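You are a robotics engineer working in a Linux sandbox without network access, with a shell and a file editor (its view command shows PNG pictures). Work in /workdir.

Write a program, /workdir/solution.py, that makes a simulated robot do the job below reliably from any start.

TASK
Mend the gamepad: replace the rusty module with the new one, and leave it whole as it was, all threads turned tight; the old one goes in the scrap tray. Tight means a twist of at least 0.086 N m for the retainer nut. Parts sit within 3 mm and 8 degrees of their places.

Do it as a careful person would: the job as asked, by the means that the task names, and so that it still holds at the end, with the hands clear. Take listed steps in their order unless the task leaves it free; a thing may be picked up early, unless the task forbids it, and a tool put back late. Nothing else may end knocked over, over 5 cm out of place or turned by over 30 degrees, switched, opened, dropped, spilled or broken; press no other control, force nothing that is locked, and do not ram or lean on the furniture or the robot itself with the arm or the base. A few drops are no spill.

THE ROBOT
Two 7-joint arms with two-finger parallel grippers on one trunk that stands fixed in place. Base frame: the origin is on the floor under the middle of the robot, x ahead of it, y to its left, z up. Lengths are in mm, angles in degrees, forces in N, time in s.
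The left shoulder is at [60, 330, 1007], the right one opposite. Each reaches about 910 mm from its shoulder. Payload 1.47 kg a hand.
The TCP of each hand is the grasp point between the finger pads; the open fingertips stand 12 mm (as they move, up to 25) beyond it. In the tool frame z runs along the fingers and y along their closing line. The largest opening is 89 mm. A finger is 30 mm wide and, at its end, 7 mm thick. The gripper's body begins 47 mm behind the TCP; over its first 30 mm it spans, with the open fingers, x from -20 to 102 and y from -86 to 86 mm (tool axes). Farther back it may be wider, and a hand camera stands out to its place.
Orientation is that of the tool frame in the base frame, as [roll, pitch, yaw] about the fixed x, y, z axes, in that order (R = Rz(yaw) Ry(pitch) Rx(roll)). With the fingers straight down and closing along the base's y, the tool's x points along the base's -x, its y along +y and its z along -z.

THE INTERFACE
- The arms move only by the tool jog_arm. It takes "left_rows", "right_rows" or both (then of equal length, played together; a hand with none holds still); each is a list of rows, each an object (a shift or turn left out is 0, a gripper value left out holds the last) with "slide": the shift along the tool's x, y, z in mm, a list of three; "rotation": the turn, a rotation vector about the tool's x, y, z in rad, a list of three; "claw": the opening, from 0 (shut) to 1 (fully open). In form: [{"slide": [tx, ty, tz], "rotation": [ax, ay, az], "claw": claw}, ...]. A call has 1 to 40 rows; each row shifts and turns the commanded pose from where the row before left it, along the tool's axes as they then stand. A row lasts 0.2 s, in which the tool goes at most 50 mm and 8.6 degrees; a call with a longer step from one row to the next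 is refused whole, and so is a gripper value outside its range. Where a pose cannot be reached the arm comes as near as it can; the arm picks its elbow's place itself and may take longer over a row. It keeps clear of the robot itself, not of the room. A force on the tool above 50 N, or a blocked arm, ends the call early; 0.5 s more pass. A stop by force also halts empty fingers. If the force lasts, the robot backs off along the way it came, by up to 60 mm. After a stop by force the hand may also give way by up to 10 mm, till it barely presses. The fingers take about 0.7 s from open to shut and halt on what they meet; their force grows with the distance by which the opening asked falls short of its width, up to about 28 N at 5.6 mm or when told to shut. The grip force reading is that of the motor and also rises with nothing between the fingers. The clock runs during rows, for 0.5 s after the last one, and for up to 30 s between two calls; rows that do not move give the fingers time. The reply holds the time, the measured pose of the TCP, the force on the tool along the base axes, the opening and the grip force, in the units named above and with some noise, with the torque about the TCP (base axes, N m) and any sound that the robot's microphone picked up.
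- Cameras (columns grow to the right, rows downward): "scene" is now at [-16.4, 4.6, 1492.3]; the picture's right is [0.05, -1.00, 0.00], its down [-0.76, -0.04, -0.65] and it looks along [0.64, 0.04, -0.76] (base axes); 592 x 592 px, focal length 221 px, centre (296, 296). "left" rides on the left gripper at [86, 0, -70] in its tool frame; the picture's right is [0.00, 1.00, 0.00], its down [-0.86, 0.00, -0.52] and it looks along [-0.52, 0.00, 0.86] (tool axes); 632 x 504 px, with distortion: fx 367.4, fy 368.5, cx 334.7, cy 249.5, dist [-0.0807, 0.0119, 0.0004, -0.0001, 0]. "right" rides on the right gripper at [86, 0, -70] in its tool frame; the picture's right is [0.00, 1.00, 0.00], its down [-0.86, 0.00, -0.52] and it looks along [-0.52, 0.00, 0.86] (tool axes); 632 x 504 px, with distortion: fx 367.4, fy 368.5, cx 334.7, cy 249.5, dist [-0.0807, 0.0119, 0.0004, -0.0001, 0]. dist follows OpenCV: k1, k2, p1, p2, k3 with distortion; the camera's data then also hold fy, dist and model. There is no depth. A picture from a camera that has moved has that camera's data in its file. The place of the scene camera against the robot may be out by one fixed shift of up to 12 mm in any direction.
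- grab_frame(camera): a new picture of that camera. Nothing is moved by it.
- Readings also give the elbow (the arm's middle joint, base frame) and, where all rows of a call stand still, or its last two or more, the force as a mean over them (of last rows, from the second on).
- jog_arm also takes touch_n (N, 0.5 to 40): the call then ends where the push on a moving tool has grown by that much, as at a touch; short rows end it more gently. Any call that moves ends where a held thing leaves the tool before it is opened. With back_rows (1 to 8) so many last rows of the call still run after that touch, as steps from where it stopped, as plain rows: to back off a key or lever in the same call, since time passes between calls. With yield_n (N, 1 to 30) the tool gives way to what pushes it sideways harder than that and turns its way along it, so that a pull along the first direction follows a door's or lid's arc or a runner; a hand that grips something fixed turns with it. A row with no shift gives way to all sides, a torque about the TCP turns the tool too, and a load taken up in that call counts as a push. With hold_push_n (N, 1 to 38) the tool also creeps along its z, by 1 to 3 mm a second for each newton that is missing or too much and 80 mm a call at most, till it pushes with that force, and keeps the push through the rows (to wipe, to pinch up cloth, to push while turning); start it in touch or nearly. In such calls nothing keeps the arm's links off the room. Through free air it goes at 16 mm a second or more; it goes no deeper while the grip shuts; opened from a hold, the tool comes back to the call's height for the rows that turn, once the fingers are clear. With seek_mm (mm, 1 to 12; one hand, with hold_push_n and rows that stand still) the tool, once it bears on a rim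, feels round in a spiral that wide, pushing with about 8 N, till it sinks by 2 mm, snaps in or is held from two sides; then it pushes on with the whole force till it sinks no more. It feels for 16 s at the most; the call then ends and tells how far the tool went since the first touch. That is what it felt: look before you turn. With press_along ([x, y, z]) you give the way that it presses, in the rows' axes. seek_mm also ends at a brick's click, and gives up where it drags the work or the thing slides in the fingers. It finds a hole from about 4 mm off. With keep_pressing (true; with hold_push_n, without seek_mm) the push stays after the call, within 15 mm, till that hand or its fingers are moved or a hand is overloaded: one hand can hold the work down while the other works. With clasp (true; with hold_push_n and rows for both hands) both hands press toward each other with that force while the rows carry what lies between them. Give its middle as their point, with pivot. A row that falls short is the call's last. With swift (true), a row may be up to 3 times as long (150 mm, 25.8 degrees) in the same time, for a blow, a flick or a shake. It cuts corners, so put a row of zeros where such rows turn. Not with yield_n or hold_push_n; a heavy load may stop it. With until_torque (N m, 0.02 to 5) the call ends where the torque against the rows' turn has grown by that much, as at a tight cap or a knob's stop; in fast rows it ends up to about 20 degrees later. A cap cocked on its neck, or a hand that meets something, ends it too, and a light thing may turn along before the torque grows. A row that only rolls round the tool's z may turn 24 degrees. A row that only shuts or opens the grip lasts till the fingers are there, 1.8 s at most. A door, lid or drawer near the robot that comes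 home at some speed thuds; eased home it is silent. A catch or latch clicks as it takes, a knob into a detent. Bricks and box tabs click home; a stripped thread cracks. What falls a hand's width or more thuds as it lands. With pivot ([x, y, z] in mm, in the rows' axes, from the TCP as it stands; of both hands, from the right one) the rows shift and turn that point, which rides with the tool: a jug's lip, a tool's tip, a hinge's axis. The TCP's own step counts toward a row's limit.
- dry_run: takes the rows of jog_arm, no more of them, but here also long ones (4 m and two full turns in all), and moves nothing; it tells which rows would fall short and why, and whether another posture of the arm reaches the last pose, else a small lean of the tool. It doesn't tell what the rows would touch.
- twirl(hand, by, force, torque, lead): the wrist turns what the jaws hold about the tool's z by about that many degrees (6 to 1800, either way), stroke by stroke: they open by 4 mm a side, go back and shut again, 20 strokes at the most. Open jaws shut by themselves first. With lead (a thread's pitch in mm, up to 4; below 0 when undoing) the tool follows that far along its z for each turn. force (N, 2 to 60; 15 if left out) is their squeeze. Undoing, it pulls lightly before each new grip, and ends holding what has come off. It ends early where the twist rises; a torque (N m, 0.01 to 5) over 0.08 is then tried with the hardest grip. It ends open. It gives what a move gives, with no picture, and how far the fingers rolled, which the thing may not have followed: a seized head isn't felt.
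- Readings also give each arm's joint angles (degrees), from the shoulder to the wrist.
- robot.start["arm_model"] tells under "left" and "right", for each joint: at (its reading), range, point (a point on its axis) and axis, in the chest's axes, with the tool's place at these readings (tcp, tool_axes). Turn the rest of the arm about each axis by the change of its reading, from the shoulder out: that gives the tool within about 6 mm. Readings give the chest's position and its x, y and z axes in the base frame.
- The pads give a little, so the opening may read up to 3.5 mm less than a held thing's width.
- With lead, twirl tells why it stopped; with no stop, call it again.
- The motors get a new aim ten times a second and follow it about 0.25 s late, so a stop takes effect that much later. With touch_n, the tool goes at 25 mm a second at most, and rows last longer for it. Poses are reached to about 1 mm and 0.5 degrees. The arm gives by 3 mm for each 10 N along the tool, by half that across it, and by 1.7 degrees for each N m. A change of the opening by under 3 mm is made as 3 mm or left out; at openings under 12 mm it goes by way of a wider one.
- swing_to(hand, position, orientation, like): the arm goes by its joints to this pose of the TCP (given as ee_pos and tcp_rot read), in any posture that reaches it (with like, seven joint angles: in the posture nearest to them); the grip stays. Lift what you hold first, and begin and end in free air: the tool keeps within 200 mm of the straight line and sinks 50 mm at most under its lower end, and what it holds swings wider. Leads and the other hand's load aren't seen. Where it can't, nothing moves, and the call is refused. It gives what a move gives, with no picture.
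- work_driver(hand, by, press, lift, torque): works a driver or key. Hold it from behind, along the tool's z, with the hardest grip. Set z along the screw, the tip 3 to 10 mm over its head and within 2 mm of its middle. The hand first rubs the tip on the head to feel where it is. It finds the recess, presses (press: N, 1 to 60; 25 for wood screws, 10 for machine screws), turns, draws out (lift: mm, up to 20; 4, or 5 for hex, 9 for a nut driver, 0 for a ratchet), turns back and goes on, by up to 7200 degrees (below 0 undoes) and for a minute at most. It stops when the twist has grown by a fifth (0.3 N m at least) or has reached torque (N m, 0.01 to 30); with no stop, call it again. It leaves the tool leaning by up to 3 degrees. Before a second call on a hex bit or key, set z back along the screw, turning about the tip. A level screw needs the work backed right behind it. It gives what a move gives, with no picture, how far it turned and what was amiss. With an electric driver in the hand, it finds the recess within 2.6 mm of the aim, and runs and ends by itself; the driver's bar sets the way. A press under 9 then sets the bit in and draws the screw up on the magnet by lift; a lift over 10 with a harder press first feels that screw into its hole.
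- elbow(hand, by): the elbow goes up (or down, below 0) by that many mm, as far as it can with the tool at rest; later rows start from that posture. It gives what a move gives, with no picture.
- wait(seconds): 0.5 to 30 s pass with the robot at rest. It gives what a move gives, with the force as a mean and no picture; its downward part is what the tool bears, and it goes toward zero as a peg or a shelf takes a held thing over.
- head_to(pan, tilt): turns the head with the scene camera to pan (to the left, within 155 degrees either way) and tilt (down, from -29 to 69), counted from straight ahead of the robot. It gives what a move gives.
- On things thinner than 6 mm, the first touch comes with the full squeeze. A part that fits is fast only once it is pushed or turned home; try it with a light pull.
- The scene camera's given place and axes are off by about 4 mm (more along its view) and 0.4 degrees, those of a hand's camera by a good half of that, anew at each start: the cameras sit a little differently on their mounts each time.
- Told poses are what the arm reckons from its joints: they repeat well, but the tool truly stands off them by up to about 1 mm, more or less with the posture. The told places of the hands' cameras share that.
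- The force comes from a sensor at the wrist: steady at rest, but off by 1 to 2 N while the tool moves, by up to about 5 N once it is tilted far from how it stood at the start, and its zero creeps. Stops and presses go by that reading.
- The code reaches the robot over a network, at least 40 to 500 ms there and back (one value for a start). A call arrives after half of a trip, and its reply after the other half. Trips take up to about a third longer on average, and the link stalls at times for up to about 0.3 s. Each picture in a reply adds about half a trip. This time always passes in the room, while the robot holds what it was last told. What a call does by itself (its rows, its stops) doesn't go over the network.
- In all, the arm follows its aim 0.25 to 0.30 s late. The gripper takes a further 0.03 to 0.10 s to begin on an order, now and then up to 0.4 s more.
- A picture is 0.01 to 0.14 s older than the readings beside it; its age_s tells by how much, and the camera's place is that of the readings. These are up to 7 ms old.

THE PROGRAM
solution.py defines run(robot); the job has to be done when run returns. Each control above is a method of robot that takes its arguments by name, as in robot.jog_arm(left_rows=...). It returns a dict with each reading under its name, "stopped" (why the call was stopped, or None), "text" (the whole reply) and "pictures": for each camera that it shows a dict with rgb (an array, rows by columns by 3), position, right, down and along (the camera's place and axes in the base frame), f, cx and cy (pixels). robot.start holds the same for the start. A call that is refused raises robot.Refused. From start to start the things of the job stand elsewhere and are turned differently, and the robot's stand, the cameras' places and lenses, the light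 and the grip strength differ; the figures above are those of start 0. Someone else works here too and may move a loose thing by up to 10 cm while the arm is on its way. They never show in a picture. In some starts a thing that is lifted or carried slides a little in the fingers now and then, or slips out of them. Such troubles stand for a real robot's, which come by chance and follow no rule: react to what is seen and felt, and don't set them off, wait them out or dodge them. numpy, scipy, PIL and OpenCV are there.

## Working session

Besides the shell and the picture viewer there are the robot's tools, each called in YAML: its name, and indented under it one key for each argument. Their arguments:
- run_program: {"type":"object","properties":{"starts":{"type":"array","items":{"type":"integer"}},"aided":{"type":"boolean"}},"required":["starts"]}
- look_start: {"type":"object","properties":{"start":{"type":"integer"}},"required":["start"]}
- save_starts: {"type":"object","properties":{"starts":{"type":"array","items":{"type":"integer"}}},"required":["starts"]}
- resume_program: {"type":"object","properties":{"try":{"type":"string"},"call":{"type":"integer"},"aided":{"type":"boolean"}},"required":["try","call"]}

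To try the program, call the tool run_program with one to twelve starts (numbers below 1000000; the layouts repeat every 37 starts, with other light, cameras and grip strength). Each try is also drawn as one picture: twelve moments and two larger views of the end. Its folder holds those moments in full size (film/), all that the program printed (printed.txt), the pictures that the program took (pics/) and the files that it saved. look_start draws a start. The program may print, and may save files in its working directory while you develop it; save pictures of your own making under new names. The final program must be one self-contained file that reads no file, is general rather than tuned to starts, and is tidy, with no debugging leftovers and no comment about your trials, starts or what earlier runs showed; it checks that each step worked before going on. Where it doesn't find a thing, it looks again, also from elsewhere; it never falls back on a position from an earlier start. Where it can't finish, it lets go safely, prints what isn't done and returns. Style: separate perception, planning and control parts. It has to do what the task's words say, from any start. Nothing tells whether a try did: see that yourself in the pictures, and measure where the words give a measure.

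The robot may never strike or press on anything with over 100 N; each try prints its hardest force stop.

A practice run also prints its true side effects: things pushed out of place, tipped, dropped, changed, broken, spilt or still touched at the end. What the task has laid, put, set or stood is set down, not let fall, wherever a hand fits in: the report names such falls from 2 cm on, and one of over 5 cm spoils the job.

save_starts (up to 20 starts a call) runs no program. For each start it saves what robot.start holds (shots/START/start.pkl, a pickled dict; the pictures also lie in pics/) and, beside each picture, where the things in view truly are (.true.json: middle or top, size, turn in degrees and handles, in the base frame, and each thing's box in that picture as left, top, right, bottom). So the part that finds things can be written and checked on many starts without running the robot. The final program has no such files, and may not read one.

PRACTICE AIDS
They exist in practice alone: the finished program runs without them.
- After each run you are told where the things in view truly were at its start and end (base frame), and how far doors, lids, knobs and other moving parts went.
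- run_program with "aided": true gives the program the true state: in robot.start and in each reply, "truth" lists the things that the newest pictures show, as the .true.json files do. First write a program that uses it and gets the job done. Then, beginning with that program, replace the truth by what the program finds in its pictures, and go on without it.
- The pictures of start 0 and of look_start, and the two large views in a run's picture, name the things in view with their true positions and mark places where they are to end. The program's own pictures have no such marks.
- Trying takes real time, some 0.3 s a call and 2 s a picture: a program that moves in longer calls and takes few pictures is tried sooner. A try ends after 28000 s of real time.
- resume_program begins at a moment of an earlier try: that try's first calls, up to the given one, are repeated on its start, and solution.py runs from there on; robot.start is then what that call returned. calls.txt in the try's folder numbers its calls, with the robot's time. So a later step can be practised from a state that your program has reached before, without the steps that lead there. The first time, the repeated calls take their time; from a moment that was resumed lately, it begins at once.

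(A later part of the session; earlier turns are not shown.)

```bash
cd /workdir && cat src/c_see.py
```

```text
# ======================================================================================
# Perception
# ======================================================================================

COLOURS = np.array([paint[0] for paint in PAINTS.values()], float)
SPREADS = [swing ** 2 * np.outer(colour, colour) + glare ** 2 + 60 * np.eye(3)
           for colour, swing, glare in PAINTS.values()]


def edge_filters():
    """For each pair of paints, the mix of colour channels that tells them apart best."""
    mixes, clear = np.zeros((len(COLOURS),) * 2 + (3,)), np.zeros((len(COLOURS),) * 2, bool)
    for a, b in np.ndindex(clear.shape):
        if a != b and PAINT['unsure'] not in (a, b):
            mix = np.linalg.solve(SPREADS[a] + SPREADS[b], COLOURS[a] - COLOURS[b])
            contrast = mix @ (COLOURS[a] - COLOURS[b])
            mixes[a, b], clear[a, b] = mix / contrast, contrast > 3
    return mixes, clear


MIXES, CLEAR = edge_filters()


class View:
    """One picture with its camera; `hands` and `around` list (shape, pose) of what else it shows."""

    def __init__(self, picture, hands=(), gain=1.0):
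        self.rgb = np.asarray(picture['rgb'], np.float32) * np.float32(gain)
        axes = np.c_[picture['right'], picture['down'], picture['along']]
        self.told = frame(picture['position'], Rotation.from_matrix(axes).as_matrix())
        self.pose = self.told
        self.lens = np.array([[picture['f'], 0, picture['cx']],
                              [0, picture.get('fy', picture['f']), picture['cy']], [0, 0, 1.0]])
        self.warp = np.array(picture.get('dist', np.zeros(5)), float)
        self.hands, self.around = list(hands), list(hands)

    def mount(self, error):
        """Apply the camera's mounting error: a shift and a turn in its own axes."""
        self.pose = self.told @ frame(error[:3], Rotation.from_rotvec(np.radians(error[3:])).as_matrix())
        return self

    @property
    def eye(self):
        return self.pose[:3, 3]

    def project(self, points):
        local = (np.asarray(points, float) - self.eye) @ self.pose[:3, :3]
        x, y = (np.clip(local[..., k] / np.maximum(local[..., 2], 1e-3), -2, 2) for k in (0, 1))
        k1, k2, p1, p2, k3 = self.warp
        r = x * x + y * y
        gain = 1 + r * (k1 + r * (k2 + r * k3))
        bent = np.stack([x * gain + 2 * p1 * x * y + p2 * (r + 2 * x * x),
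                         y * gain + 2 * p2 * x * y + p1 * (r + 2 * y * y)], -1)
        return bent * np.diag(self.lens)[:2] + self.lens[:2, 2]

    def rays(self, pixels):
        plane = cv2.undistortPoints(np.asarray(pixels, float).reshape(-1, 1, 2), self.lens, self.warp)
        rays = np.c_[plane.reshape(-1, 2), np.ones(len(plane))] @ self.pose[:3, :3].T
        return rays / np.linalg.norm(rays, axis=1, keepdims=True)

    def holds(self, pixels, margin=4):
        size = np.array(self.rgb.shape[1::-1])
        return ((pixels > margin) & (pixels < size - 1 - margin)).all(-1)

    def sample(self, pixels, image=None):
        grid = np.asarray(pixels, np.float32).reshape(len(pixels), -1, 2)
        values = cv2.remap(self.rgb if image is None else image, grid, None, cv2.INTER_LINEAR,
                           borderMode=cv2.BORDER_REPLICATE)
        return values.reshape(pixels.shape[:-1] + values.shape[2:])

    def cast(self, things, rays):
        depth, paint = np.full(len(rays), np.inf), np.full(len(rays), PAINT['wood'])
        for shape, pose in things:
            own_depth, own_paint = shape.cast(carry(inverse(pose), self.eye), rays @ pose[:3, :3])
            nearer = own_depth < depth
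            depth[nearer], paint[nearer] = own_depth[nearer], own_paint[nearer]
        return depth, paint

    def covered(self, things, margin):
        """Mask of the pixels that the things cover, grown by a margin."""
        mask = np.zeros(self.rgb.shape[:2], np.uint8)
        for shape, pose in things:
            for low, high, _, _ in shape.solids:
                points = carry(pose, np.vstack([low, high]))
                if ((points - self.eye) @ self.pose[:3, 2] > 5).all():
                    cv2.fillConvexPoly(mask, cv2.convexHull(self.project(points).round().astype(np.int32)), 1)
        return cv2.dilate(mask, np.ones((2 * margin + 1,) * 2, np.uint8)) > 0

    def on_level(self, pixels, height):
        rays = self.rays(pixels)
        return self.eye + rays * (height - self.eye[2]) / np.minimum(rays[:, 2:], -0.05)

    def surfaces(self):
        """Masks of bare wood and of paper; the carpet is told from wood by its pile."""
        red, green, blue = np.log(cv2.GaussianBlur(self.rgb, (0, 0), 1.5) + 5).transpose(2, 0, 1)
        shade = np.log(self.rgb.mean(2) + 5)
        ripple = np.abs(cv2.GaussianBlur(shade, (0, 0), 1.3) - cv2.GaussianBlur(shade, (0, 0), 3))
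        smooth = cv2.medianBlur(np.clip(ripple * 4000, 0, 255).astype(np.uint8), 15) < 65
        plain = smooth & (np.abs(red - 2 * green + blue) < 0.22)
        return plain & (red - blue > 0.38) & (red > np.log(55)), (red - blue < 0.25) & (green > np.log(90))

    @cached_property
    def paints(self):
        """The likeliest paint of each pixel."""
        names = [PAINT[name] for name in ('wood', 'teal', 'black', 'grey', 'board', 'steel', 'brass', 'green', 'red')]
        rgb = cv2.GaussianBlur(self.rgb, (0, 0), 0.8)
        costs = [(((rgb - COLOURS[k]) @ np.linalg.inv(SPREADS[k])) * (rgb - COLOURS[k])).sum(2)
                 + np.linalg.slogdet(SPREADS[k])[1] for k in names]
        return np.take(names, np.argmin(costs, 0))


class Edges:
    """The edges that a shape at a pose should show in a view, and where they are really seen."""

    def __init__(self, view, shape, pose, most=900):
        self.view = view
        points, tangents = shape.contour(carry(inverse(pose), view.eye))
        points, tangents = points[::1 + len(points) // most], tangents[::1 + len(points) // most]
        pixels = view.project(carry(pose, points))
        along = view.project(carry(pose, points + 0.2 * tangents)) - pixels
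        normals = along[:, ::-1] * (1, -1) / (np.linalg.norm(along, axis=1, keepdims=True) + 1e-9)
        probes = pixels[:, None] + np.array([-2.2, -0.3, 0.3, 2.2])[:, None] * normals[:, None]
        depth, paint = view.cast(view.around + [(shape, pose)], view.rays(probes))
        depth, paint = depth.reshape(-1, 4), paint.reshape(-1, 4)
        own = np.linalg.norm(carry(pose, points) - view.eye, axis=1)
        keep = (view.holds(pixels) & CLEAR[paint[:, 2], paint[:, 1]]
                & (paint[:, 0] == paint[:, 1]) & (paint[:, 2] == paint[:, 3])
                & (depth[:, 1:3].max(1) > own - 0.6))
        self.points, self.normals = points[keep], normals[keep]
        self.mixes = MIXES[paint[keep, 2], paint[keep, 1]]

    def __len__(self):
        return len(self.points)

    def scores(self, pose, shifts, gap):
        """How well the picture shows these edges with the shape shifted by each of the shifts."""
        pixels = self.view.project(carry(pose, self.points) + shifts[:, None])
        step = self.view.sample(pixels + gap * self.normals) - self.view.sample(pixels - gap * self.normals)
        return (np.clip((step * self.mixes).sum(-1), -0.3, 0.8) * self.view.holds(pixels)).mean(1)

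    def seek(self, pose, reach):
        """Look along each normal, `reach` pixels either way, for the best edge."""
        pixels = self.view.project(carry(pose, self.points))
        offsets = np.arange(-reach - 3, reach + 3.01, 0.5)
        profile = self.view.sample(pixels[:, None] + offsets[:, None] * self.normals[:, None])
        slope = ndimage.gaussian_filter1d((profile * self.mixes[:, None]).sum(-1), 1.8, order=1) * 2
        peak = (slope[:, 1:-1] >= slope[:, :-2]) & (slope[:, 1:-1] > slope[:, 2:])
        merit = peak * np.minimum(slope[:, 1:-1], 0.25) * np.exp(-(offsets[1:-1] / reach) ** 2)
        best, rows = merit.argmax(1) + 1, np.arange(len(pixels))
        before, at, after = (slope[rows, best + k] for k in (-1, 0, 1))
        fine = np.clip(0.25 * (before - after) / np.minimum(before - 2 * at + after, -1e-6), -0.5, 0.5)
        self.found = pixels + (offsets[best] + fine)[:, None] * self.normals
        self.weights = np.clip((at - 0.04) / 0.08, 0, 1) * peak[rows, best - 1]

    def misses(self, pose):
        return ((self.view.project(carry(pose, self.points)) - self.found) * self.normals).sum(1)

    def agreeing(self, pose):
        return (np.abs(self.misses(pose)) < 1.0) & (self.weights > 0.3)


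def nudged(pose, change):
    """The pose shifted by x, y, turned about the upright, then raised and tipped, as far as given."""
    x, y, yaw, z, roll, pitch = np.r_[change, np.zeros(6 - len(change))]
    turn = Rotation.from_rotvec(np.radians([roll, pitch, yaw])).as_matrix()
    return frame(pose[:3, 3] + (x, y, z), turn @ pose[:3, :3])


def refine(views, shape, pose, freedoms=3, reaches=(5, 3, 2)):
    """Fit a shape's edges in the views; gives the pose and the share of its edges that were seen."""
    for reach in reaches:
        sets = [edges for edges in (Edges(view, shape, pose) for view in views) if len(edges)]
        if sum(map(len, sets)) < 12:
            return pose, 0.0
        for edges in sets:
            edges.seek(pose, reach)

        def misses(change):
            trial = nudged(pose, change)
            return np.concatenate([edges.misses(trial) * edges.weights for edges in sets] + [0.05 * change])

        pose = nudged(pose, least_squares(misses, np.zeros(freedoms), loss='cauchy', f_scale=reach / 4).x)
    return pose, float(np.concatenate([edges.agreeing(pose) for edges in sets]).mean())


def sweep(view, shape, pose, span, step):
    """The best-matching pose on a level grid round a guess, with its score."""
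    edges = Edges(view, shape, pose, 350)
    if len(edges) < 12:
        return pose, 0.0
    ticks = np.arange(-np.ceil(span / step), np.ceil(span / step) + 1) * step
    shifts = np.array([(x, y, 0) for x in ticks for y in ticks])
    scores = edges.scores(pose, shifts, max(2.0, 0.7 * step * view.lens[0, 0] / length(pose[:3, 3] - view.eye)))
    return moved(pose, shifts[scores.argmax()]), scores.max()


def candidates(view, shape, rest, paint, symmetry, allowed):
    """Fits (merit, pose, share) of the shape, resting as in `rest`, where the view shows its paint."""
    centre = carry(rest, shape.centre(paint))
    size = view.lens[0, 0] * shape.radius / (view.eye[2] - centre[2])
    mask = (view.paints == PAINT[paint]) & ~view.covered(view.around, 2)
    _, _, stats, pixels = cv2.connectedComponentsWithStats(mask.astype(np.uint8))
    areas, places = stats[:, cv2.CC_STAT_AREA] / size ** 2, view.on_level(np.nan_to_num(pixels), centre[2])
    likely = (areas > (0.02 if paint == 'green' else 0.15)) & (areas < 5) & allowed[cells(places)]
    step = np.clip(shape.radius / 16, 1.5, 5)
    turns = np.arange(0, symmetry or 1, min(15, 700 / shape.radius))
    for blob in [k for k in np.argsort(-areas) if k and likely[k]][:3]:
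        pose, score = max((sweep(view, shape, flat(*places[blob], turn) @ moved(rest, -centre), 7 * step, step)
                           for turn in turns), key=lambda found: found[1])
        if score > 0.2:
            pose, share = refine([view], shape, pose, reaches=(8, 5, 3, 2))
            yield score + share, pose, share


MOUNT_ERRORS = np.array([2.5, 2.5, 4.0, 0.25, 0.25, 0.25])


def calibrate(views, shape, pose, mount):
    """Fit the camera's mounting error together with the pose of a shape seen from several sides."""
    for reach in (12, 8, 5, 3, 2):
        sets = [Edges(view.mount(mount), shape, pose, 600) for view in views]
        for edges in sets:
            edges.seek(pose, reach)

        def misses(guess):
            trial = nudged(pose, guess[6:])
            for view in views:
                view.mount(guess[:6])
            prior = np.tile(0.1 * guess[:6] / MOUNT_ERRORS, 400)
            return np.concatenate([edges.misses(trial) * edges.weights for edges in sets] + [prior])

        best = least_squares(misses, np.r_[mount, 0, 0, 0], loss='cauchy', f_scale=reach / 4).x
        mount, pose = best[:6], nudged(pose, best[6:])
    for view in views:
        view.mount(mount)
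    return mount, pose, min(edges.agreeing(pose).mean() for edges in sets)


CELL, CORNER, CELLS = 4.0, np.array([100.0, -700.0]), (260, 320)
LEAFLET_WIDTH, LEAFLET_HEIGHT = 420.0, 270.0


def cells(points):
    """Indices into the maps of the bench."""
    index = np.clip(((points[..., :2] - CORNER) / CELL + 0.5).astype(int), 0, np.subtract(CELLS, 1))
    return index[..., 0], index[..., 1]


def filled(mask):
    points = cv2.convexHull(cv2.findNonZero(mask.astype(np.uint8)))
    return cv2.fillConvexPoly(np.zeros(mask.shape, np.uint8), points, 1) > 0


def grown(image, radius):
    size = 2 * int(round(radius / CELL)) + 1
    return cv2.dilate(image.astype(np.float32), cv2.getStructuringElement(cv2.MORPH_ELLIPSE, (size, size)))


def map_bench(views, top, things=()):
    """Maps of the bench: its extent, where it is bare, and the height of the leaflets on it."""
    places = np.dstack([np.indices(CELLS).transpose(1, 2, 0) * CELL + CORNER, np.full(CELLS, top)])
    seen, wood, paper = np.zeros((3,) + CELLS)
    for view in views:
        pixels = view.project(places)
        layers = view.sample(pixels, np.dstack([*view.surfaces(), view.covered(view.around, 10)]).astype(np.float32))
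        shown = view.holds(pixels) & (layers[..., 2] < 0.5)
        seen, wood, paper = seen + shown, wood + shown * layers[..., 0], paper + shown * layers[..., 1]
    labels, _ = ndimage.label(ndimage.binary_opening(wood > 0.4 * seen, iterations=3))
    if not labels.any():
        raise Trouble('no bench is in sight')
    extent = labels == 1 + np.bincount(labels.ravel())[1:].argmax()
    for shape, pose in things:
        extent[cells(carry(pose, shape.corners))] = True
    extent = filled(extent)
    bare = extent & ~ndimage.binary_opening((seen > 0) & (wood < 0.5), iterations=1)
    labels, _ = ndimage.label(ndimage.binary_opening(paper > 0.6 * seen, iterations=1) & ~extent)
    beside = np.isin(labels, np.setdiff1d(labels[grown(extent, 30) > 0], 0))
    labels, count = ndimage.label(grown(beside, 20))
    tall = np.zeros(CELLS, bool)
    for label in range(1, count + 1):
        if (beside & (labels == label)).sum() * CELL ** 2 > 3000:
            tall |= filled(beside & (labels == label))
    return extent, bare, stand_heights(places, extent, tall)


def stand_heights(places, extent, tall):
    """The job's leaflet stands first in its row and leans well back; the others may show their steep backs."""
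    depth, nearest = ndimage.distance_transform_edt(~extent, CELL, return_indices=True)
    feet = extent & (grown(tall, 16) > 0)
    if not feet.any():
        return np.zeros(CELLS)
    own = np.linalg.norm(places[tuple(nearest)] - max(places[feet], key=lambda foot: foot[1] - foot[0]), axis=2) < LEAFLET_WIDTH
    return (tall & feet[tuple(nearest)]) * np.minimum(LEAFLET_HEIGHT, depth * np.where(own, 2.0, 4.5))


class Scene:
    """What is believed about the things on the bench, kept up to date from the views."""

    def __init__(self):
        self.top, self.mount, self.gain = 740.0, np.zeros(6), np.ones(3, np.float32)
        self.extent, self.bare, self.heights = np.ones(CELLS, bool), np.ones(CELLS, bool), np.zeros(CELLS)
        self.fitted = {name: KINDS[kind(name)][0] for name in SEATS}
        self.loose = {}

    def shape(self, name):
        if name == 'pad':
            return assembly(tuple(self.fitted.items()))
        if name == 'new module' and self.lies(name):
            return LYING_MODULE
        return RUSTY_MODULE if name == 'old module' else KINDS[kind(name)][0]

    def pose(self, name):
        return self.loose['pad'] @ SEATS[name] if name in self.fitted else self.loose[name]

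    def lies(self, name):
        return name in self.loose and self.loose[name][2, 2] < 0.7

    def things(self, *but):
        return [(self.shape(name), pose) for name, pose in self.loose.items() if name not in but]

    def stage(self, views, *but):
        for view in views:
            view.around = view.hands + self.things(*but)

    def balance(self, views):
        """Take the colour cast and the brightness from the wood of the bench."""
        wood = np.vstack([view.rgb[view.surfaces()[0]] for view in views])
        if len(wood):
            change = (COLOURS[PAINT['wood']] / np.median(wood, 0)).astype(np.float32)
            self.gain = self.gain * change
            for view in views:
                view.rgb *= change

    def chart(self, views):
        self.stage(views)
        self.extent, self.bare, self.heights = map_bench(views, self.top, self.things())

    def level(self, top):
        self.loose = {name: moved(pose, (top - self.top) * UP) for name, pose in self.loose.items()}
        self.top = top

    def track(self, view, name):
        """Update a thing that is at or near its known place; tells whether the view shows it there."""
        self.stage([view], name)
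        shape, known = self.shape(name), self.loose[name]
        freedoms = 3 if self.mount.any() else 4
        pose, share = refine([view], shape, known, freedoms)
        if share < 0.7 or apart(pose, known)[0] > 1.5:
            other = refine([view], shape, sweep(view, shape, known, 14, 1.5)[0], freedoms, (8, 5, 3, 2))
            pose, share = max((pose, share), other, key=lambda found: found[1])
        if not KINDS[kind(name)][2]:
            pose = frame(pose[:3, 3], known[:3, :3])
        return self.accept(name, moved(pose, (known - pose)[2, 3] * UP), share)

    def search(self, views, name):
        """Look for a thing anywhere on the bench in the views."""
        self.stage(views, name)
        shape, paint, symmetry = KINDS[kind(name)]
        if name == 'pad':
            shape, paint = self.shape(name), paint if 'shell' in self.fitted else 'board'
        rests = [(shape, np.eye(4), symmetry)]
        if kind(name) == 'module':
            rests.append((LYING_MODULE, ON_ITS_SIDE, 360))
        allowed = (grown(self.extent, 40) > 0) & (self.heights < 60)
        found = [fit for shape, rest, symmetry in rests for view in views
                 for fit in candidates(view, shape, moved(rest, self.top * UP), paint, symmetry, allowed)]
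        return bool(found) and self.accept(name, *max(found, key=lambda fit: fit[0])[1:])

    def accept(self, name, pose, share):
        if share > (0.3 if name == 'tray' else 0.45):
            self.loose[name] = pose
            return True
        return False
```

```bash
cd /workdir && cat src/d_plan.py
```

```text
# ======================================================================================
# Planning
# ======================================================================================

WIDEST, HOVER = 89.0, 50.0
DOWN = np.diag([-1.0, 1.0, -1.0])
CAMERA = frame((86, 0, -70), spin('y', -31.2) @ spin('z', 90))

# A way to take a thing: the hand's pose in the thing's axes, its opening before, and the width it then reads.
Grip = namedtuple('Grip', 'pose opening width')


def hand_axes(side, tilt=0.0, roll=0.0):
    """Axes of a hand whose wrist leans to the bearing `side`; without roll its camera is there too."""
    return spin('z', side + 180) @ spin('y', -tilt) @ DOWN @ spin('z', roll)


def upright(x, y, z, look):
    """A hand that points straight down, with its camera looking towards the bearing `look`."""
    return frame((x, y, z), hand_axes(look + 180))


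def leaning(point, side, tilt, roll=0.0, opening=0.0):
    """A leaning hand whose fingertips are lowest at the point."""
    axes = hand_axes(side, tilt, roll)
    corners = np.c_[box(15.5, opening / 2 + 6.5), np.full(4, fingertip(opening))] @ axes.T
    return frame(point - corners[corners[:, 2] < corners[:, 2].min() + 0.3].mean(0), axes)


GRIPS = {'left cap': Grip(upright(0, 0, 31.5, 320), 30, 18.9), 'right cap': Grip(upright(0, 0, 31.5, 218), 30, 18.9),
         'cross': Grip(upright(0, 0, 27.5, 315), 32, 21),
         'shell': Grip(leaning((6, 18, 5.6), 0, 27, 180, 58.5), 72, 58.5),
         'nut': Grip(upright(0, 0, 27.5, 180), 24, 16), 'bar': Grip(upright(0, 0, 26.2, 180), 28, 18),
         'module': Grip(upright(0, 0, 31, 180), 29, 20)}

# Ways for the left hand to bear on the pad, clear of the right hand that pulls a part.
ON_SHELL = [leaning((0, -6, 46), side, 63, -90) for side in (267, 259, 274)]
ON_STICK = [frame((-30, 9, 54), hand_axes(side, 75, 180)) @ frame((15.5, 0, -17)) for side in (230, 220, 210, 200, 240)]
HOLDS = {'left cap': ON_SHELL, 'right cap': ON_SHELL, 'cross': ON_SHELL, 'shell': ON_STICK, 'right module': ON_STICK,
         'left module': [leaning((-65, -24, 12.2), side, 50, -90) for side in (250, 235, 220, 260)]}


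def grip_for(name):
    return GRIPS.get(name) or GRIPS[kind(name)]


def thumb_for(seat):
    """The shut hand on top of a part, to press it home."""
    if seat == 'shell':
        return Grip(upright(0, 9, 32 + fingertip(0), 180), 0, 0)
    top = KINDS[kind(seat)][0].corners[:, 2].max()
    return Grip(frame((top + fingertip(0)) * UP, grip_for(seat).pose[:3, :3]), 0, 0)


def stances():
    """Every (pose in the pad's axes, opening) that the right hand takes up to work on the pad."""
    return ([(SEATS[seat] @ grip_for(seat).pose, grip_for(seat).opening) for seat in SEATS]
            + [(SEATS['nut'] @ upright(0, 0, 28, look), 24) for look in (240, 300, 360)])


def wrist_roll(pose, shoulder):
    """Roll of the hand from 0 to 360; the wrist's stop lies where the camera faces the shoulder."""
    return -bearing(carry(inverse(pose), shoulder)) % 360


def slack(pose, shoulder):
    """How much farther the arm could stretch than it has to for this pose."""
    x, y, z = carry(inverse(pose), shoulder)
    return 640 - np.hypot(np.hypot(x, y) - 76, z + 247)


def wrist_is_free(pose, shoulder, side):
    """Whether the wrist keeps off its stops; a flat hand in line with its arm would force the elbow down."""
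    if side == 'right':
        return abs(wrist_roll(pose, shoulder) - 180) < 150
    aside = wrap(bearing(-pose[:3, 2]) - bearing(shoulder - carry(pose, -247 * UP)))
    return not -12 < aside < 18


def glide(start, goal, roll, stride):
    """Poses along a straight line, with about that much roll on the way; also the exact roll."""
    turn = start[:3, :3].T @ goal[:3, :3]
    axis = np.cross(UP, turn[:, 2])
    tilt = np.arctan2(length(axis), turn[2, 2])
    swing = axis / (length(axis) + 1e-12) * tilt
    twist = roll + wrap(yaw_of(Rotation.from_rotvec(-swing).as_matrix() @ turn) - roll)
    shift = goal[:3, 3] - start[:3, 3]
    count = int(np.ceil(max(length(shift) / stride, np.hypot(np.degrees(tilt), twist) / 8.4, 1)))
    shares = np.arange(1, count + 1) / count
    return [frame(start[:3, 3] + share * shift,
                  start[:3, :3] @ Rotation.from_rotvec(share * swing).as_matrix() @ spin('z', share * twist))
            for share in shares], twist


def path(start, goals, stride, shoulder, joint=None):
    """Poses through the goals, a row apart; given the last joint's angle, they roll the way that it allows."""
    poses = [start]
    for goal in goals:
        ahead = 0.0
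        if joint is not None:
            roll = joint + 175 + wrap(wrist_roll(poses[-1], shoulder) - joint - 175)
            ahead = wrist_roll(goal, shoulder) - roll
            if abs(joint + wrap(ahead)) < 165:
                ahead = wrap(ahead)
        legs, twist = glide(poses[-1], goal, ahead, stride)
        poses += legs + legs[-1:]
        joint = None if joint is None else joint + twist
    return poses


class Space:
    """The heights that a hand and its load have to clear."""

    def __init__(self, scene, but=(), cloud=np.empty((0, 3)), margin=10, floor=0):
        heights = np.zeros(CELLS, np.float32)
        solids = [carry(pose, np.vstack(solid[:2])) for shape, pose in scene.things(*but) for solid in shape.solids]
        for points in sorted(solids, key=lambda points: points[:, 2].max()):
            outline = cv2.convexHull(np.c_[cells(points)[::-1]].astype(np.int32))
            cv2.fillConvexPoly(heights, outline, points[:, 2].max() - scene.top + 5 + margin / 2)
        np.maximum.at(heights, cells(cloud), cloud[:, 2] - scene.top + 15)
        self.heights = scene.top + np.maximum(floor, grown(np.maximum(heights, grown(scene.heights, 12)), margin))

    def clears(self, points):
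        return bool((points[:, 2] > self.heights[cells(points)] - 4).all())

    def route(self, start, goal, shoulder, between, cloud):
        """Stations up, across and down, as low and as straight as is clear and within reach.

        `between` gives the poses along a list of stations, and `cloud` the points that move with a pose."""
        least = min(5.0, slack(start, shoulder), slack(goal, shoulder)) - 2

        def lifted(pose, height):
            poses = (moved(pose, rise * UP) for rise in np.arange(height - pose[2, 3], 0, -15))
            return next((high for high in poses if slack(high, shoulder) > least), pose)

        for extra, inwards in sorted(product(range(0, 420, 15), (0, 70, 140, 210)), key=sum):
            ends = [lifted(pose, min(start[2, 3], goal[2, 3]) + extra) for pose in (start, goal)]
            inner = [moved(pose, inwards * heading(bearing(shoulder - pose[:3, 3]))) for pose in ends if inwards]
            way = [ends[0], *inner, ends[1]]
            if all(least < slack(pose, shoulder) < 440 and self.clears(cloud(pose)) for pose in between(way)):
                return [pose for pose in way if pose is not start and pose is not goal] + [goal]
        return None


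class Planner:
    """Chooses grips and places, and keeps free the room that later steps need."""

    MARGINS = (13, 9, 5)

    def __init__(self, scene, shoulders):
        self.scene, self.shoulders, self.claims = scene, shoulders, {}
        self.to_pull = set(HOLDS)

    def suits(self, pose, opening, space, side='right', spare=15):
        """Whether a hand can stand at the pose and come down to it."""
        shoulder = self.shoulders[side]
        return (spare < min(slack(pose, shoulder), slack(moved(pose, 70 * UP), shoulder)) < 380
                and wrist_is_free(pose, shoulder, side) and space.clears(arm_points(pose, opening, shoulder)))

    def spaces(self, *but):
        """The room round the things, with ever smaller margins."""
        return (Space(self.scene, but, margin=margin) for margin in self.MARGINS)

    def hold(self, seat, pad, spaces, spare=8):
        """The first way of holding the pad at this pose that suits, or None."""
        return next((hold for space in spaces for hold in HOLDS[seat]
                     if self.suits(pad @ hold, 0, space, 'left', spare)), None)

    def workable(self, pad, space, spare=8):
        return (all(self.suits(pad @ pose, opening, space, 'right', spare) for pose, opening in stances())
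                and all(self.hold(seat, pad, [space], spare) is not None for seat in self.to_pull))

    def places(self, name, rests, margin, price, claims=(), but=()):
        """Poses for a thing on free bench, cheapest first; `rests` lists (cost, pose over the origin)."""
        scene, shape = self.scene, self.scene.shape(name)
        inland = CELL * ndimage.distance_transform_edt(scene.extent)
        free = scene.bare & (inland > 14) & (Space(scene, [name, *but], margin=0).heights < scene.top + 1)
        height = carry(rests[0][1], shape.corners)[:, 2].max()
        for cloud in claims:
            free[cells(cloud[cloud[:, 2] < scene.top + height + 15])] = False
        room = CELL * ndimage.distance_transform_edt(free)
        spots = np.argwhere(room[::2, ::2] > margin) * 2 * CELL + CORNER
        found = []
        for cost, rest in rests:
            outline = carry(rest, shape.points[::1 + len(shape.points) // 150])[:, :2]
            fitting = spots[room[cells(spots[:, None] + outline)].min(1) > margin]
            risks = 3 * np.maximum(0, 60 - inland[cells(fitting[:, None] + outline)].min(1))
            found += [(cost + risk + price(spot), spot, rest) for spot, risk in zip(fitting, risks)]
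        return (moved(rest, (*spot, scene.top)) for _, spot, rest in sorted(found, key=lambda place: place[0]))

    def work_pose(self, *but):
        """A place and turn of the pad where both hands can get at it, with its front to the robot."""
        now = self.scene.pose('pad')
        facing = wrap(bearing(-now[:2, 3]) - 270)
        rests = [(3 * abs(turn), flat(0, 0, 0, facing + turn)) for turn in range(-20, 61, 5)]

        def price(spot):
            return 0.3 * length(spot - now[:2, 3]) + abs(length(spot - self.shoulders['right'][:2]) - 560)

        for margin, space in zip(self.MARGINS, self.spaces('pad', *but)):
            for pose in self.places('pad', rests, margin + 5, price, but=but):
                if self.workable(pose, space, 8 + margin):
                    return pose
        raise Trouble('there is no room to work on the pad')

    def claim_work(self, pad):
        """Keep the room free that the pad at this pose, and the hands on it, will still need."""
        spaces = list(self.spaces('pad', 'new module'))
        holds = [self.hold(seat, pad, spaces) for seat in self.to_pull]
        hands = stances() + [(hold, 0) for hold in holds if hold is not None]
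        self.claims['pad'] = np.vstack([carry(pad, BODY.points)]
                                       + [carry(pad @ pose, hand_points(opening)) for pose, opening in hands])

    def reserve(self, pad):
        """Before the pad goes to this pose, keep room for the work on it and for its two big parts."""
        later = Planner(copy(self.scene), self.shoulders)
        later.scene.loose = {'pad': pad, 'tray': self.scene.pose('tray')}
        for name, seats in (('bar', {'left module', 'right module'}), ('shell', set(HOLDS) - {'left cap', 'right cap', 'cross'})):
            later.to_pull = seats
            later.claim_work(pad)
            later.claim(name, later.parking(name, grip_for(name), standing_grips(name)))
        self.claims = later.claims
        self.claim_work(pad)

    def viewpoints(self, point):
        """Poses from which the hand's camera sees a point from all round, leaning as little as may be."""
        side, space = bearing(self.shoulders['right'] - point), Space(self.scene, margin=18)
        for roll, distance in ((70, 120), (125, 210), (180, 120), (235, 120), (290, 210)):
            poses = (frame(point, hand_axes(side, tilt, roll)) @ frame(-distance * UP) for tilt in range(0, 50, 8))
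            yield from islice((pose for pose in poses if self.suits(pose, WIDEST, space)), 1)

    def bare_spot(self):
        """A pose for the shut hand with its fingertips on free bench."""
        touch = Grip(upright(0, 0, fingertip(0), 180), 0, 0)
        return self.parking('nut', touch, [touch]) @ touch.pose

    def claim(self, name, pose):
        """Keep a part's place free, and the room for the hand that will come back for it."""
        grip = grip_for(name)
        self.claims[name] = np.vstack([carry(pose @ grip.pose, hand_points(grip.opening)),
                                       carry(pose, KINDS[kind(name)][0].points)])

    def parking(self, name, grip, next_grips, rest=np.eye(4), cloud=np.empty((0, 3))):
        """A free place near the pad where this grip can set the thing down, and one of the next can take it."""
        pad, shoulder = self.scene.pose('pad')[:2, 3], self.shoulders['right'][:2]
        yaw = bearing(self.scene.pose(name)[:3, :3] @ rest[0, :3])
        rests = [(0.5 * abs(turn), flat(0, 0, 0, yaw + turn) @ rest) for turn in range(-180, 180, 20)]
        claims = [points for owner, points in self.claims.items() if owner != name] + [cloud * (1, 1, 0)]

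        def price(spot):
            return length(spot - pad) + abs(length(spot - shoulder) - (740 if name == 'shell' else 540))

        for margin in self.MARGINS:
            space = Space(self.scene, [name], np.vstack([cloud + 22 * heading(turn) for turn in (0, 120, 240)]), margin)
            for pose in self.places(name, rests, margin + 5, price, claims):
                if all(any(self.suits(pose @ one.pose, one.opening, space, spare=15 + margin) for one in grips)
                       for grips in ([grip], next_grips)):
                    return pose
        raise Trouble(f'there is no room to set the {name} down')

    def choose(self, name, grips, hand):
        """The grip that suits with least lean and least roll from where the hand is, or None."""
        pose, shoulder = self.scene.pose(name), self.shoulders['right']

        def cost(grip):
            goal = pose @ grip.pose
            roll = abs(wrist_roll(goal, shoulder) - wrist_roll(hand, shoulder))
            return np.degrees(np.arccos(min(1, -goal[2, 2]))) + 0.1 * roll + 2 * grip.width - 50 * (grip is grips[0])

        for margin in self.MARGINS + (0,):
            space = Space(self.scene, [name], margin=margin)
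            for grip in sorted(grips, key=cost):
                if self.suits(pose @ grip.pose, grip.opening, space, spare=3 + margin):
                    return grip
        return None

    def drop_point(self, grip):
        """A pose for the old module on the floor of the tray, leaning no more than the reach asks for."""
        tray, shoulder = self.scene.pose('tray'), self.shoulders['right']
        space = Space(self.scene, ['tray', 'old module'])
        for tilt in (0, 8, 16, 24):
            for x, turn in ((x, turn) for x in (0, -14, 14) for turn in (90, 270, 0, 180)):
                lean = Rotation.from_rotvec(np.radians(tilt) * heading(bearing(shoulder - tray[:3, 3]) + 90))
                pose = tray @ flat(x, 0, 4 + tilt / 4, turn)
                pose[:3, :3] = lean.as_matrix() @ pose[:3, :3]
                if self.suits(pose @ grip.pose, grip.opening, space):
                    return pose
        raise Trouble('the tray is out of reach')


def turns(name):
    """The turns about its upright that leave a thing looking the same."""
    return [flat(0, 0, 0, turn) for turn in range(0, 360, KINDS[kind(name)][2] or 30)]


def standing_grips(name, height=0.0):
    """Grips on a thing that stands on the bench, the usual one first."""
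    if name in ('pad', 'shell'):
        usual = grip_for('shell')
        poses = [usual.pose, leaning((-6, 18, 5.6), 180, 27, 180, 58.5), upright(0, 18, 36, 0), upright(0, 18, 36, 180)]
        return [usual._replace(pose=moved(pose, height * UP)) for pose in poses]
    return [grip_for(name)._replace(pose=turn @ grip_for(name).pose) for turn in turns(name)]


def low_grips():
    """Grips on a lying module, across or along its stick, with the hand leaning or not."""
    return [Grip(inverse(ON_ITS_SIDE) @ leaning((x, 0, 1.5), side, tilt, roll, width), width + 12, width)
            for side, width, x in ((0, 20, 0), (180, 20, 0), (90, 40, 13), (270, 40, 13))
            for tilt, roll in ((0, 0), (20, 0), (20, 180), (35, 0), (35, 180), (45, 180), (55, 180))]


def tipping_grips():
    """Grips on a lying module that still clear the bench once it has been tipped upright."""
    return [Grip(inverse(ON_ITS_SIDE) @ leaning((x, 0, 1.5), 0, tilt, roll, 20), 32, 20)
            for x, tilt, roll in ((9, 55, 180), (16.5, 35, 0))]
```

```bash
cd /workdir && cat src/e_move.py t/dev.py
```

```text
# ======================================================================================
# Control
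# ======================================================================================

def row(step):
    return {'slide': step[:3, 3].tolist(), 'rotation': Rotation.from_matrix(step[:3, :3]).as_rotvec().tolist()}


class Arm:
    """One arm and its hand. Every move starts from the measured pose, so errors do not add up."""

    def __init__(self, robot, side, readings):
        self.robot, self.side, self.readings = robot, side, readings
        self.shoulder = np.add(readings['chest position'], readings['arm_model'][side]['point'][0])
        self.tare, self.pressing, self.sounds = np.zeros(3), None, ''

    def read(self, name):
        return np.array(self.readings[f'{self.side}_{name}'], float)

    @property
    def pose(self):
        return frame(self.read('ee_pos'), spin('xyz', self.read('tcp_rot')))

    @property
    def height(self):
        return self.read('ee_pos')[2]

    @property
    def width(self):
        return float(self.read('width'))

    @property
    def force(self):
        return self.read('wrist_force') - self.tare

    @property
    def twist(self):
        return self.read('moment')[2]

    @property
    def points(self):
        return arm_points(self.pose, self.width, self.shoulder, self.read('elbow'))

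    @property
    def stopped(self):
        return self.readings['stopped']

    def play(self, rows, **options):
        for first in range(0, len(rows), 40):
            try:
                self.readings.update(self.robot.jog_arm(**{f'{self.side}_rows': rows[first:first + 40]}, **options))
            except self.robot.Refused as refusal:
                raise Trouble(f'a move was refused ({refusal})') from refusal
            self.sounds += ''.join(line for line in self.readings['text'].splitlines() if line.startswith('heard'))
            if 'left the tool' in (self.stopped or ''):
                raise Slip('the load slipped out of the fingers')
            if self.stopped:
                break

    def path(self, goals, stride=45.0, start=None):
        joint = self.read('joint angles')[6] if self.side == 'right' else None
        return path(self.pose if start is None else start, goals, stride, self.shoulder, joint)

    def follow(self, poses, opening=None, **options):
        rows = [row(inverse(a) @ b) for a, b in zip(poses, poses[1:])]
        if opening is not None:
            rows[0]['claw'] = min(1.0, opening / WIDEST)
        self.play(rows, **options)

    def go(self, *goals, opening=None, stride=45.0):
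        """Move through free air."""
        self.follow(self.path(goals, stride), opening)
        miss, turn = apart(self.pose, goals[-1])
        if self.stopped or miss > 10 or turn > 4:
            raise Trouble(f'the {self.side} hand did not get to its goal: {self.stopped or "out of reach"}')
        self.tare = self.read('wrist_force')

    def shift(self, vector, stride=45.0, **options):
        self.follow(self.path([moved(self.pose, vector)], stride), **options)

    def settle(self, goal, within=0.6):
        for _ in range(4):
            miss = goal[:3, 3] - self.pose[:3, 3]
            if length(miss[:2]) < within and abs(miss[2]) < 0.8:
                break
            self.follow(self.path([goal]))

    def lower(self, goal, beyond=0.0, slow=3.0):
        """Go to the goal, the last part and so much beyond it gently; tells whether that touched."""
        near = moved(goal, slow * UP)
        poses = self.path([near])[:-1] if self.height > near[2, 3] else [self.pose]
        self.follow(poses + glide(poses[-1], moved(goal, -beyond * UP), 0, 1.6)[0], touch_n=4.0)
        return bool(self.stopped)

    def grip(self, opening):
        self.play([{'claw': min(1.0, opening / WIDEST)}])

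    def strain(self, rise):
        """Aim so much higher or lower against what holds the tool, and aside so as to keep the force upright."""
        step = rise * UP + self.force * (0.35, 0.35, 0)
        self.shift(step, 4.0)
        return step

    def press(self):
        """Press straight down as hard as the arm may, and keep that up until it is told to let up."""
        if self.pressing is None:
            self.pressing = unit(sum(self.strain(-3.5) for _ in range(4)))
        self.play([{}] * 6, hold_push_n=38, press_along=(self.pressing @ self.pose[:3, :3]).tolist(), keep_pressing=True)

    def let_up(self):
        if self.pressing is not None:
            way, start, self.pressing = self.pressing, self.height, None
            for _ in range(4):
                if self.height < start + 8:
                    self.shift(-20 * way, 7.0)

    def feel_in(self, radius):
        """Feel round on a rim till what the hand holds sinks into its hole."""
        self.play([{}, {}], hold_push_n=8, seek_mm=radius, press_along=(-UP @ self.pose[:3, :3]).tolist())

    def tug(self):
        """Lift a little and come back; tells whether the pad came up with what the hand holds."""
        start = self.pose
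        self.shift(4 * UP)
        weight = -self.force[2]
        self.follow(self.path([start]))
        return weight > 2.0

    def pull(self, limit):
        """Pull upwards, harder and harder; tells whether what the hand holds came loose."""
        start, strained, self.sounds = self.height, 0, ''
        for step in (6, 4, 3, 3, 3, 3, 3, 3, 3, 3):
            strained += self.strain(step)
            if self.stopped:
                return False
            if self.height > start + 3 and ('pop' in self.sounds or -self.force[2] < 2):
                return True
            if self.height > start + 9 or -self.force[2] > limit:
                break
        self.shift(-strained, 5.0)
        return False


def rolling(degrees, pitch=0.0, rate=23.0):
    """Rows that roll the tool about its axis while it follows a thread."""
    count = int(np.ceil(abs(degrees) / rate))
    return [row(flat(0, 0, pitch * degrees / count / 360, degrees / count)) for _ in range(count)]


Load = namedtuple('Load', 'name pose grip')


class Hands:
    """Looking, taking, carrying and setting down with the right hand, and holding with the left."""

    STATIONS = ((450, -200), (520, 60), (720, -10), (720, -280))
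    RESTS = {'left': frame((390, 420, 1110), hand_axes(185, 0, -90)), 'right': upright(520, -460, 980, 200)}

    def __init__(self, robot):
        self.robot, self.readings = robot, dict(robot.start)
        self.worker, self.holder = Arm(robot, 'right', self.readings), Arm(robot, 'left', self.readings)
        self.scene = Scene()
        self.planner = Planner(self.scene, {arm.side: arm.shoulder for arm in (self.worker, self.holder)})
        self.load, self.holding, self.view = None, None, None

    def look(self):
        self.readings.update(self.robot.grab_frame(camera='right'))
        picture = self.readings.pop('pictures')['right']
        hands = [(hand_shape(round(self.worker.width), 8), self.worker.pose), (hand_shape(0), self.holder.pose)]
        self.follow_load()
        self.view = View(picture, hands, self.scene.gain).mount(self.scene.mount)
        return self.view

    def look_down(self, x, y, height=1200.0):
        self.travel(self.worker, frame((x, y, height), hand_axes(0) @ spin('z', 90)) @ inverse(CAMERA),
                    None if self.load else WIDEST)
        return self.look()

    def locate(self, name):
        """Find a thing at or near its known place, else anywhere; tells whether the hand stayed put."""
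        view = self.look()
        if self.scene.track(view, name) or self.scene.search([view], name):
            return True
        print(f'The {name} is not where it was; looking for it.')
        self.let_pad_go()
        x, y = self.scene.pose(name)[:2, 3]
        for station in ((x, y, 1020), (x, y), *self.STATIONS):
            if self.scene.search([self.look_down(*station)], name):
                return False
        raise Trouble(f'the {name} is nowhere in sight')

    def follow_load(self):
        if self.load and self.load.name in self.scene.loose:
            self.scene.loose[self.load.name] = self.worker.pose @ self.load.pose

    def travel(self, arm, goal, opening=None):
        """Move a hand, with its load, over everything that is in the way."""
        other = self.holder if arm is self.worker else self.worker
        load = self.load if arm is self.worker else None
        cargo = carry(load.pose, self.scene.shape(load.name).points[::5]) if load else np.empty((0, 3))

        def cloud(pose):
            return np.vstack([arm_points(pose, arm.width if opening is None else opening, arm.shoulder), carry(pose, cargo)])

        for margin in (18, 10, 4):
            space = Space(self.scene, [load.name] if load else [], other.points, margin, 14 if load else 54)
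            stations = space.route(arm.pose, goal, arm.shoulder, lambda way: arm.path(way[1:], 15.0, way[0]), cloud)
            if stations:
                arm.go(*stations, opening=opening, stride=25.0 if load and load.name == 'pad' else 45.0)
                return self.follow_load()
        raise Trouble('no clear way was found')

    def reach_for(self, name, choose, aside=0.0):
        """Hover over a thing until it is seen right below; gives the grip that was chosen."""
        for _ in range(4):
            grip = choose()
            if grip is None:
                raise Trouble(f'no grip suits the {name}')
            goal = self.scene.pose(name) @ grip.pose
            self.travel(self.worker, moved(goal, HOVER * UP + aside * self.scene.pose(name)[:3, 1]), grip.opening)
            stayed = self.locate('pad' if name in self.scene.fitted else name)
            miss, turn = apart(goal, self.scene.pose(name) @ grip.pose)
            if stayed and miss < 10 and turn < 10:
                return grip
        raise Trouble(f'the {name} does not stay put')

    def take(self, name, grip):
        worker, goal = self.worker, self.scene.pose(name) @ grip.pose
        if worker.lower(goal, slow=0.0) and worker.height > goal[2, 3] + 2.5:
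            raise Trouble(f'the hand met something on its way to the {name}')
        worker.settle(goal, 0.8)
        worker.grip(grip.width - 2.5 if kind(name) == 'cap' and name in self.scene.loose else 0)
        if abs(worker.width - grip.width) > 3.5:
            raise Trouble(f'the fingers missed the {name}')
        offset = carry(inverse(worker.pose), goal[:3, 3]) * (1, 0, 1)
        self.load = Load(name, moved(inverse(grip.pose), offset), grip)

    def pick(self, name, grips):
        self.take(name, self.reach_for(name, lambda: self.planner.choose(name, grips(), self.worker.pose)))
        self.worker.shift(12 * UP, 6.0)

    def let_load_go(self):
        self.follow_load()
        load, self.load = self.load, None
        self.worker.grip(load.grip.opening)

    def set_down(self, pose):
        """Stand the load at a pose on the bench, and draw the hand away."""
        worker, scene = self.worker, self.scene
        name, goal = self.load.name, pose @ inverse(self.load.pose)
        self.travel(worker, moved(goal, 30 * UP))
        if not worker.lower(goal, beyond=32):
            raise Trouble(f'the {name} did not come down on the bench')
        # A load that touches early has either slid in the fingers or met something; a look tells which.
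        early = worker.height - goal[2, 3]
        self.load = self.load._replace(pose=inverse(moved(goal, early * UP)) @ pose)
        self.follow_load()
        if early > 6 and not scene.track(self.look(), name):
            raise Trouble(f'the {name} did not come to rest on the bench')
        self.let_load_go()
        scene.loose[name] = moved(pose, (scene.pose(name) - pose)[:3, 3] * (1, 1, 0))
        worker.go(moved(worker.pose, HOVER * UP))

    def bring_holder(self, hold):
        """Bring the left hand just over the place where it is to bear on the pad."""
        self.send_holder_home()
        self.travel(self.worker, self.RESTS['right'])
        self.travel(self.holder, moved(self.scene.pose('pad') @ hold, 18 * UP), 0)

    def bear_down(self, hold):
        goal = self.scene.pose('pad') @ hold
        self.holder.go(moved(goal, 7 * UP))
        self.holder.settle(moved(goal, 7 * UP))
        if not self.holder.lower(goal, beyond=6, slow=7) or abs(self.holder.height - goal[2, 3]) > 4:
            raise Trouble('the left hand did not find the pad')
        self.holding = hold
        self.holder.press()

    def let_pad_go(self):
        if self.holding is not None:
            self.holding = None
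            self.holder.let_up()

    def send_holder_home(self):
        self.let_pad_go()
        if apart(self.holder.pose, self.RESTS['left'])[0] > 30:
            self.travel(self.worker, self.RESTS['right'])
            self.travel(self.holder, self.RESTS['left'], 0)
import pickle, time, traceback, sys, os, inspect
RESUME=None; STOP=None
#CONFIG
class Spy:
    def __init__(s,robot,n): s._r=robot; s.n=n; s.start=robot.start; s.Refused=robot.Refused; s.f=open('log.txt','w')
    def log(s,*a): print(*a,file=s.f,flush=True)
    job=None; known={}; rel=None
    def truth(s,r):
        if not r.get('truth') or not s.job or 'right_ee_pos' not in r: return
        load=s.job.load; hand=frame(r['right_ee_pos'],spin('xyz',r['right_tcp_rot']))
        ts=[t for t in r['truth'] if 'centre' in t and t['name']!='leaflet']
        key={'pad':'body','shell':'shell','cap':'cap','cross':'cross','nut':'nut','bar':'bar','module':'module'}[kind(load.name)] if load else None
        if load:
            exp=carry(hand@load.pose,s.job.scene.shape(load.name).middle if load.name!='pad' else BODY.middle)
            c=[t for t in ts if key in t['name']]
            if c:
                t=min(c,key=lambda t:length(t['centre']-exp)); d=(t['centre']-exp)@hand[:3,:3]
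                if s.rel is None or s.rel[0]!=load.name or length(d-s.rel[1])>1.6 or abs(t['tilt']-s.rel[2])>2:
                    s.log('      TRUE load',load.name,'off(tool)',d.round(1),'tilt',t['tilt'],'yaw',t['yaw'],'at',t['centre']); s.rel=(load.name,d,t['tilt'])
        else: s.rel=None
        for t in ts:
            if key and (key in t['name'] or load.name=='pad'): s.known.pop(t['name'],None); continue
            if t['name'] in('module','thumb cap'):
                old=s.known.setdefault(t['name'],[])
                if old and min(length(np.subtract(t['centre'],o)) for o in old)>4: s.log('      TRUE new place',t['name'],t['centre'],t['yaw'],'tilt',t['tilt'])
                old.append(t['centre']); continue
            o=s.known.get(t['name'])
            if o and length(np.subtract(t['centre'],o))>4: s.log('      TRUE moved',t['name'],o,'->',t['centre'],t['yaw'],'tilt',t['tilt'])
            s.known[t['name']]=t['centre']
    def __getattr__(s,name):
        fn=getattr(s._r,name)
        def call(**k):
            who='>'.join([f.function for f in inspect.stack(0)[1:9] if f.function not in('play','follow','run','<lambda>','<listcomp>','<module>','dev_run','_run_code','_run_module_as_main')][:4][::-1])
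            r=fn(**k); s.n+=1; s.last=r
            s.truth(r)
            if name=='grab_frame': s.log(s.n,who,'PIC'); return r
            h='left' if 'left_rows' in k or k.get('hand')=='left' else 'right'
            x=[l for l in r['text'].split('\n') if not l.startswith(('stopped in','left_','right_','t:','chest','head','left joints','right joints','truth'))]
            s.log(s.n,who,h[0].upper(),'t',r['t'],r.get(h+'_ee_pos'),'F',r.get(h+'_wrist_force'),'Mz',r[h+'_moment'][2],'w',r[h+'_width'],('STOP '+r['stopped'][:70]) if r['stopped'] else '',*x,('q '+str([round(q) for q in r[h+'_joint angles']]))+' el '+str(round(r[h+'_elbow'][2])) if 'travel' in who or (h=='left' and who.endswith('press')) else '')
            return r
        return call
def dev_run(robot):
    state=pickle.load(open(RESUME,'rb')) if RESUME else None
    spy=Spy(robot,state['n'] if state else 0)
    if state: spy.start={**state['readings'],**robot.start}
    job=Job(spy); first=0; spy.job=job
    if state:
        job.scene.__dict__.update(state['scene']); job.planner.claims=state['claims']; first=state['k']; job.holder.pressing=state.get('pressing',-UP if state['holding'] else None)
        job.scene.fitted={n:RUSTY_MODULE if r else KINDS[kind(n)][0] for n,r in state['fitted']}
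        job.__dict__.update(state['job']); job.planner.to_pull=state.get('to_pull',set()); job.holding=HOLDS[state['holding'][0]][state['holding'][1]] if state['holding'] else None
    acc=Scene.accept
    def accept(self,name,pose,share):
        old=self.loose.get(name); spy.log('    see',name,pose[:3,3].round(1),round(yaw_of(pose),1),'share',round(share,2),'' if old is None else (pose[:3,3]-old[:3,3]).round(1)); return acc(self,name,pose,share)
    Scene.accept=accept
    globals()['LOG']=spy.log
    steps=job.steps()
    for k in range(first,len(steps) if STOP is None else STOP):
        text,step=steps[k]; spy.log('=====',k,text,'call',spy.n)
        pickle.dump(dict(n=spy.n,k=k,readings={a:b for a,b in job.readings.items() if a!='pictures'},scene={a:b for a,b in job.scene.__dict__.items() if a!='fitted'},
            fitted=[(n,sh is RUSTY_MODULE) for n,sh in job.scene.fitted.items()],claims=job.planner.claims,pressing=job.holder.pressing,to_pull=job.planner.to_pull,holding=next(((n,k) for n in HOLDS for k,h in enumerate(HOLDS[n]) if h is job.holding),None),
            job={a:b for a,b in job.__dict__.items() if a not in('robot','readings','worker','holder','scene','planner','load','holding','view')}),open(f'ck{k}.pkl','wb'))
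        try: getattr(job,'persist',lambda s:s())(step)
        except Exception as e:
            spy.log(traceback.format_exc()); print('FAILED step',k,text,repr(e)); spy.grab_frame(camera='right'); spy.grab_frame(camera='scene'); return
    spy.log('mount',job.scene.mount.round(2),'top',job.scene.top)
    k=len(steps) if STOP is None else STOP
    pickle.dump(dict(n=spy.n,k=k,readings={a:b for a,b in job.readings.items() if a!='pictures'},scene={a:b for a,b in job.scene.__dict__.items() if a!='fitted'},
            fitted=[(n,sh is RUSTY_MODULE) for n,sh in job.scene.fitted.items()],claims=job.planner.claims,pressing=job.holder.pressing,to_pull=job.planner.to_pull,holding=next(((n,k) for n in HOLDS for k,h in enumerate(HOLDS[n]) if h is job.holding),None),
            job={a:b for a,b in job.__dict__.items() if a not in('robot','readings','worker','holder','scene','planner','load','holding','view')}),open(f'ck{k}.pkl','wb'))
    spy.log('=====',k,'end call',spy.n); print('done to step',k)
run=dev_run
```

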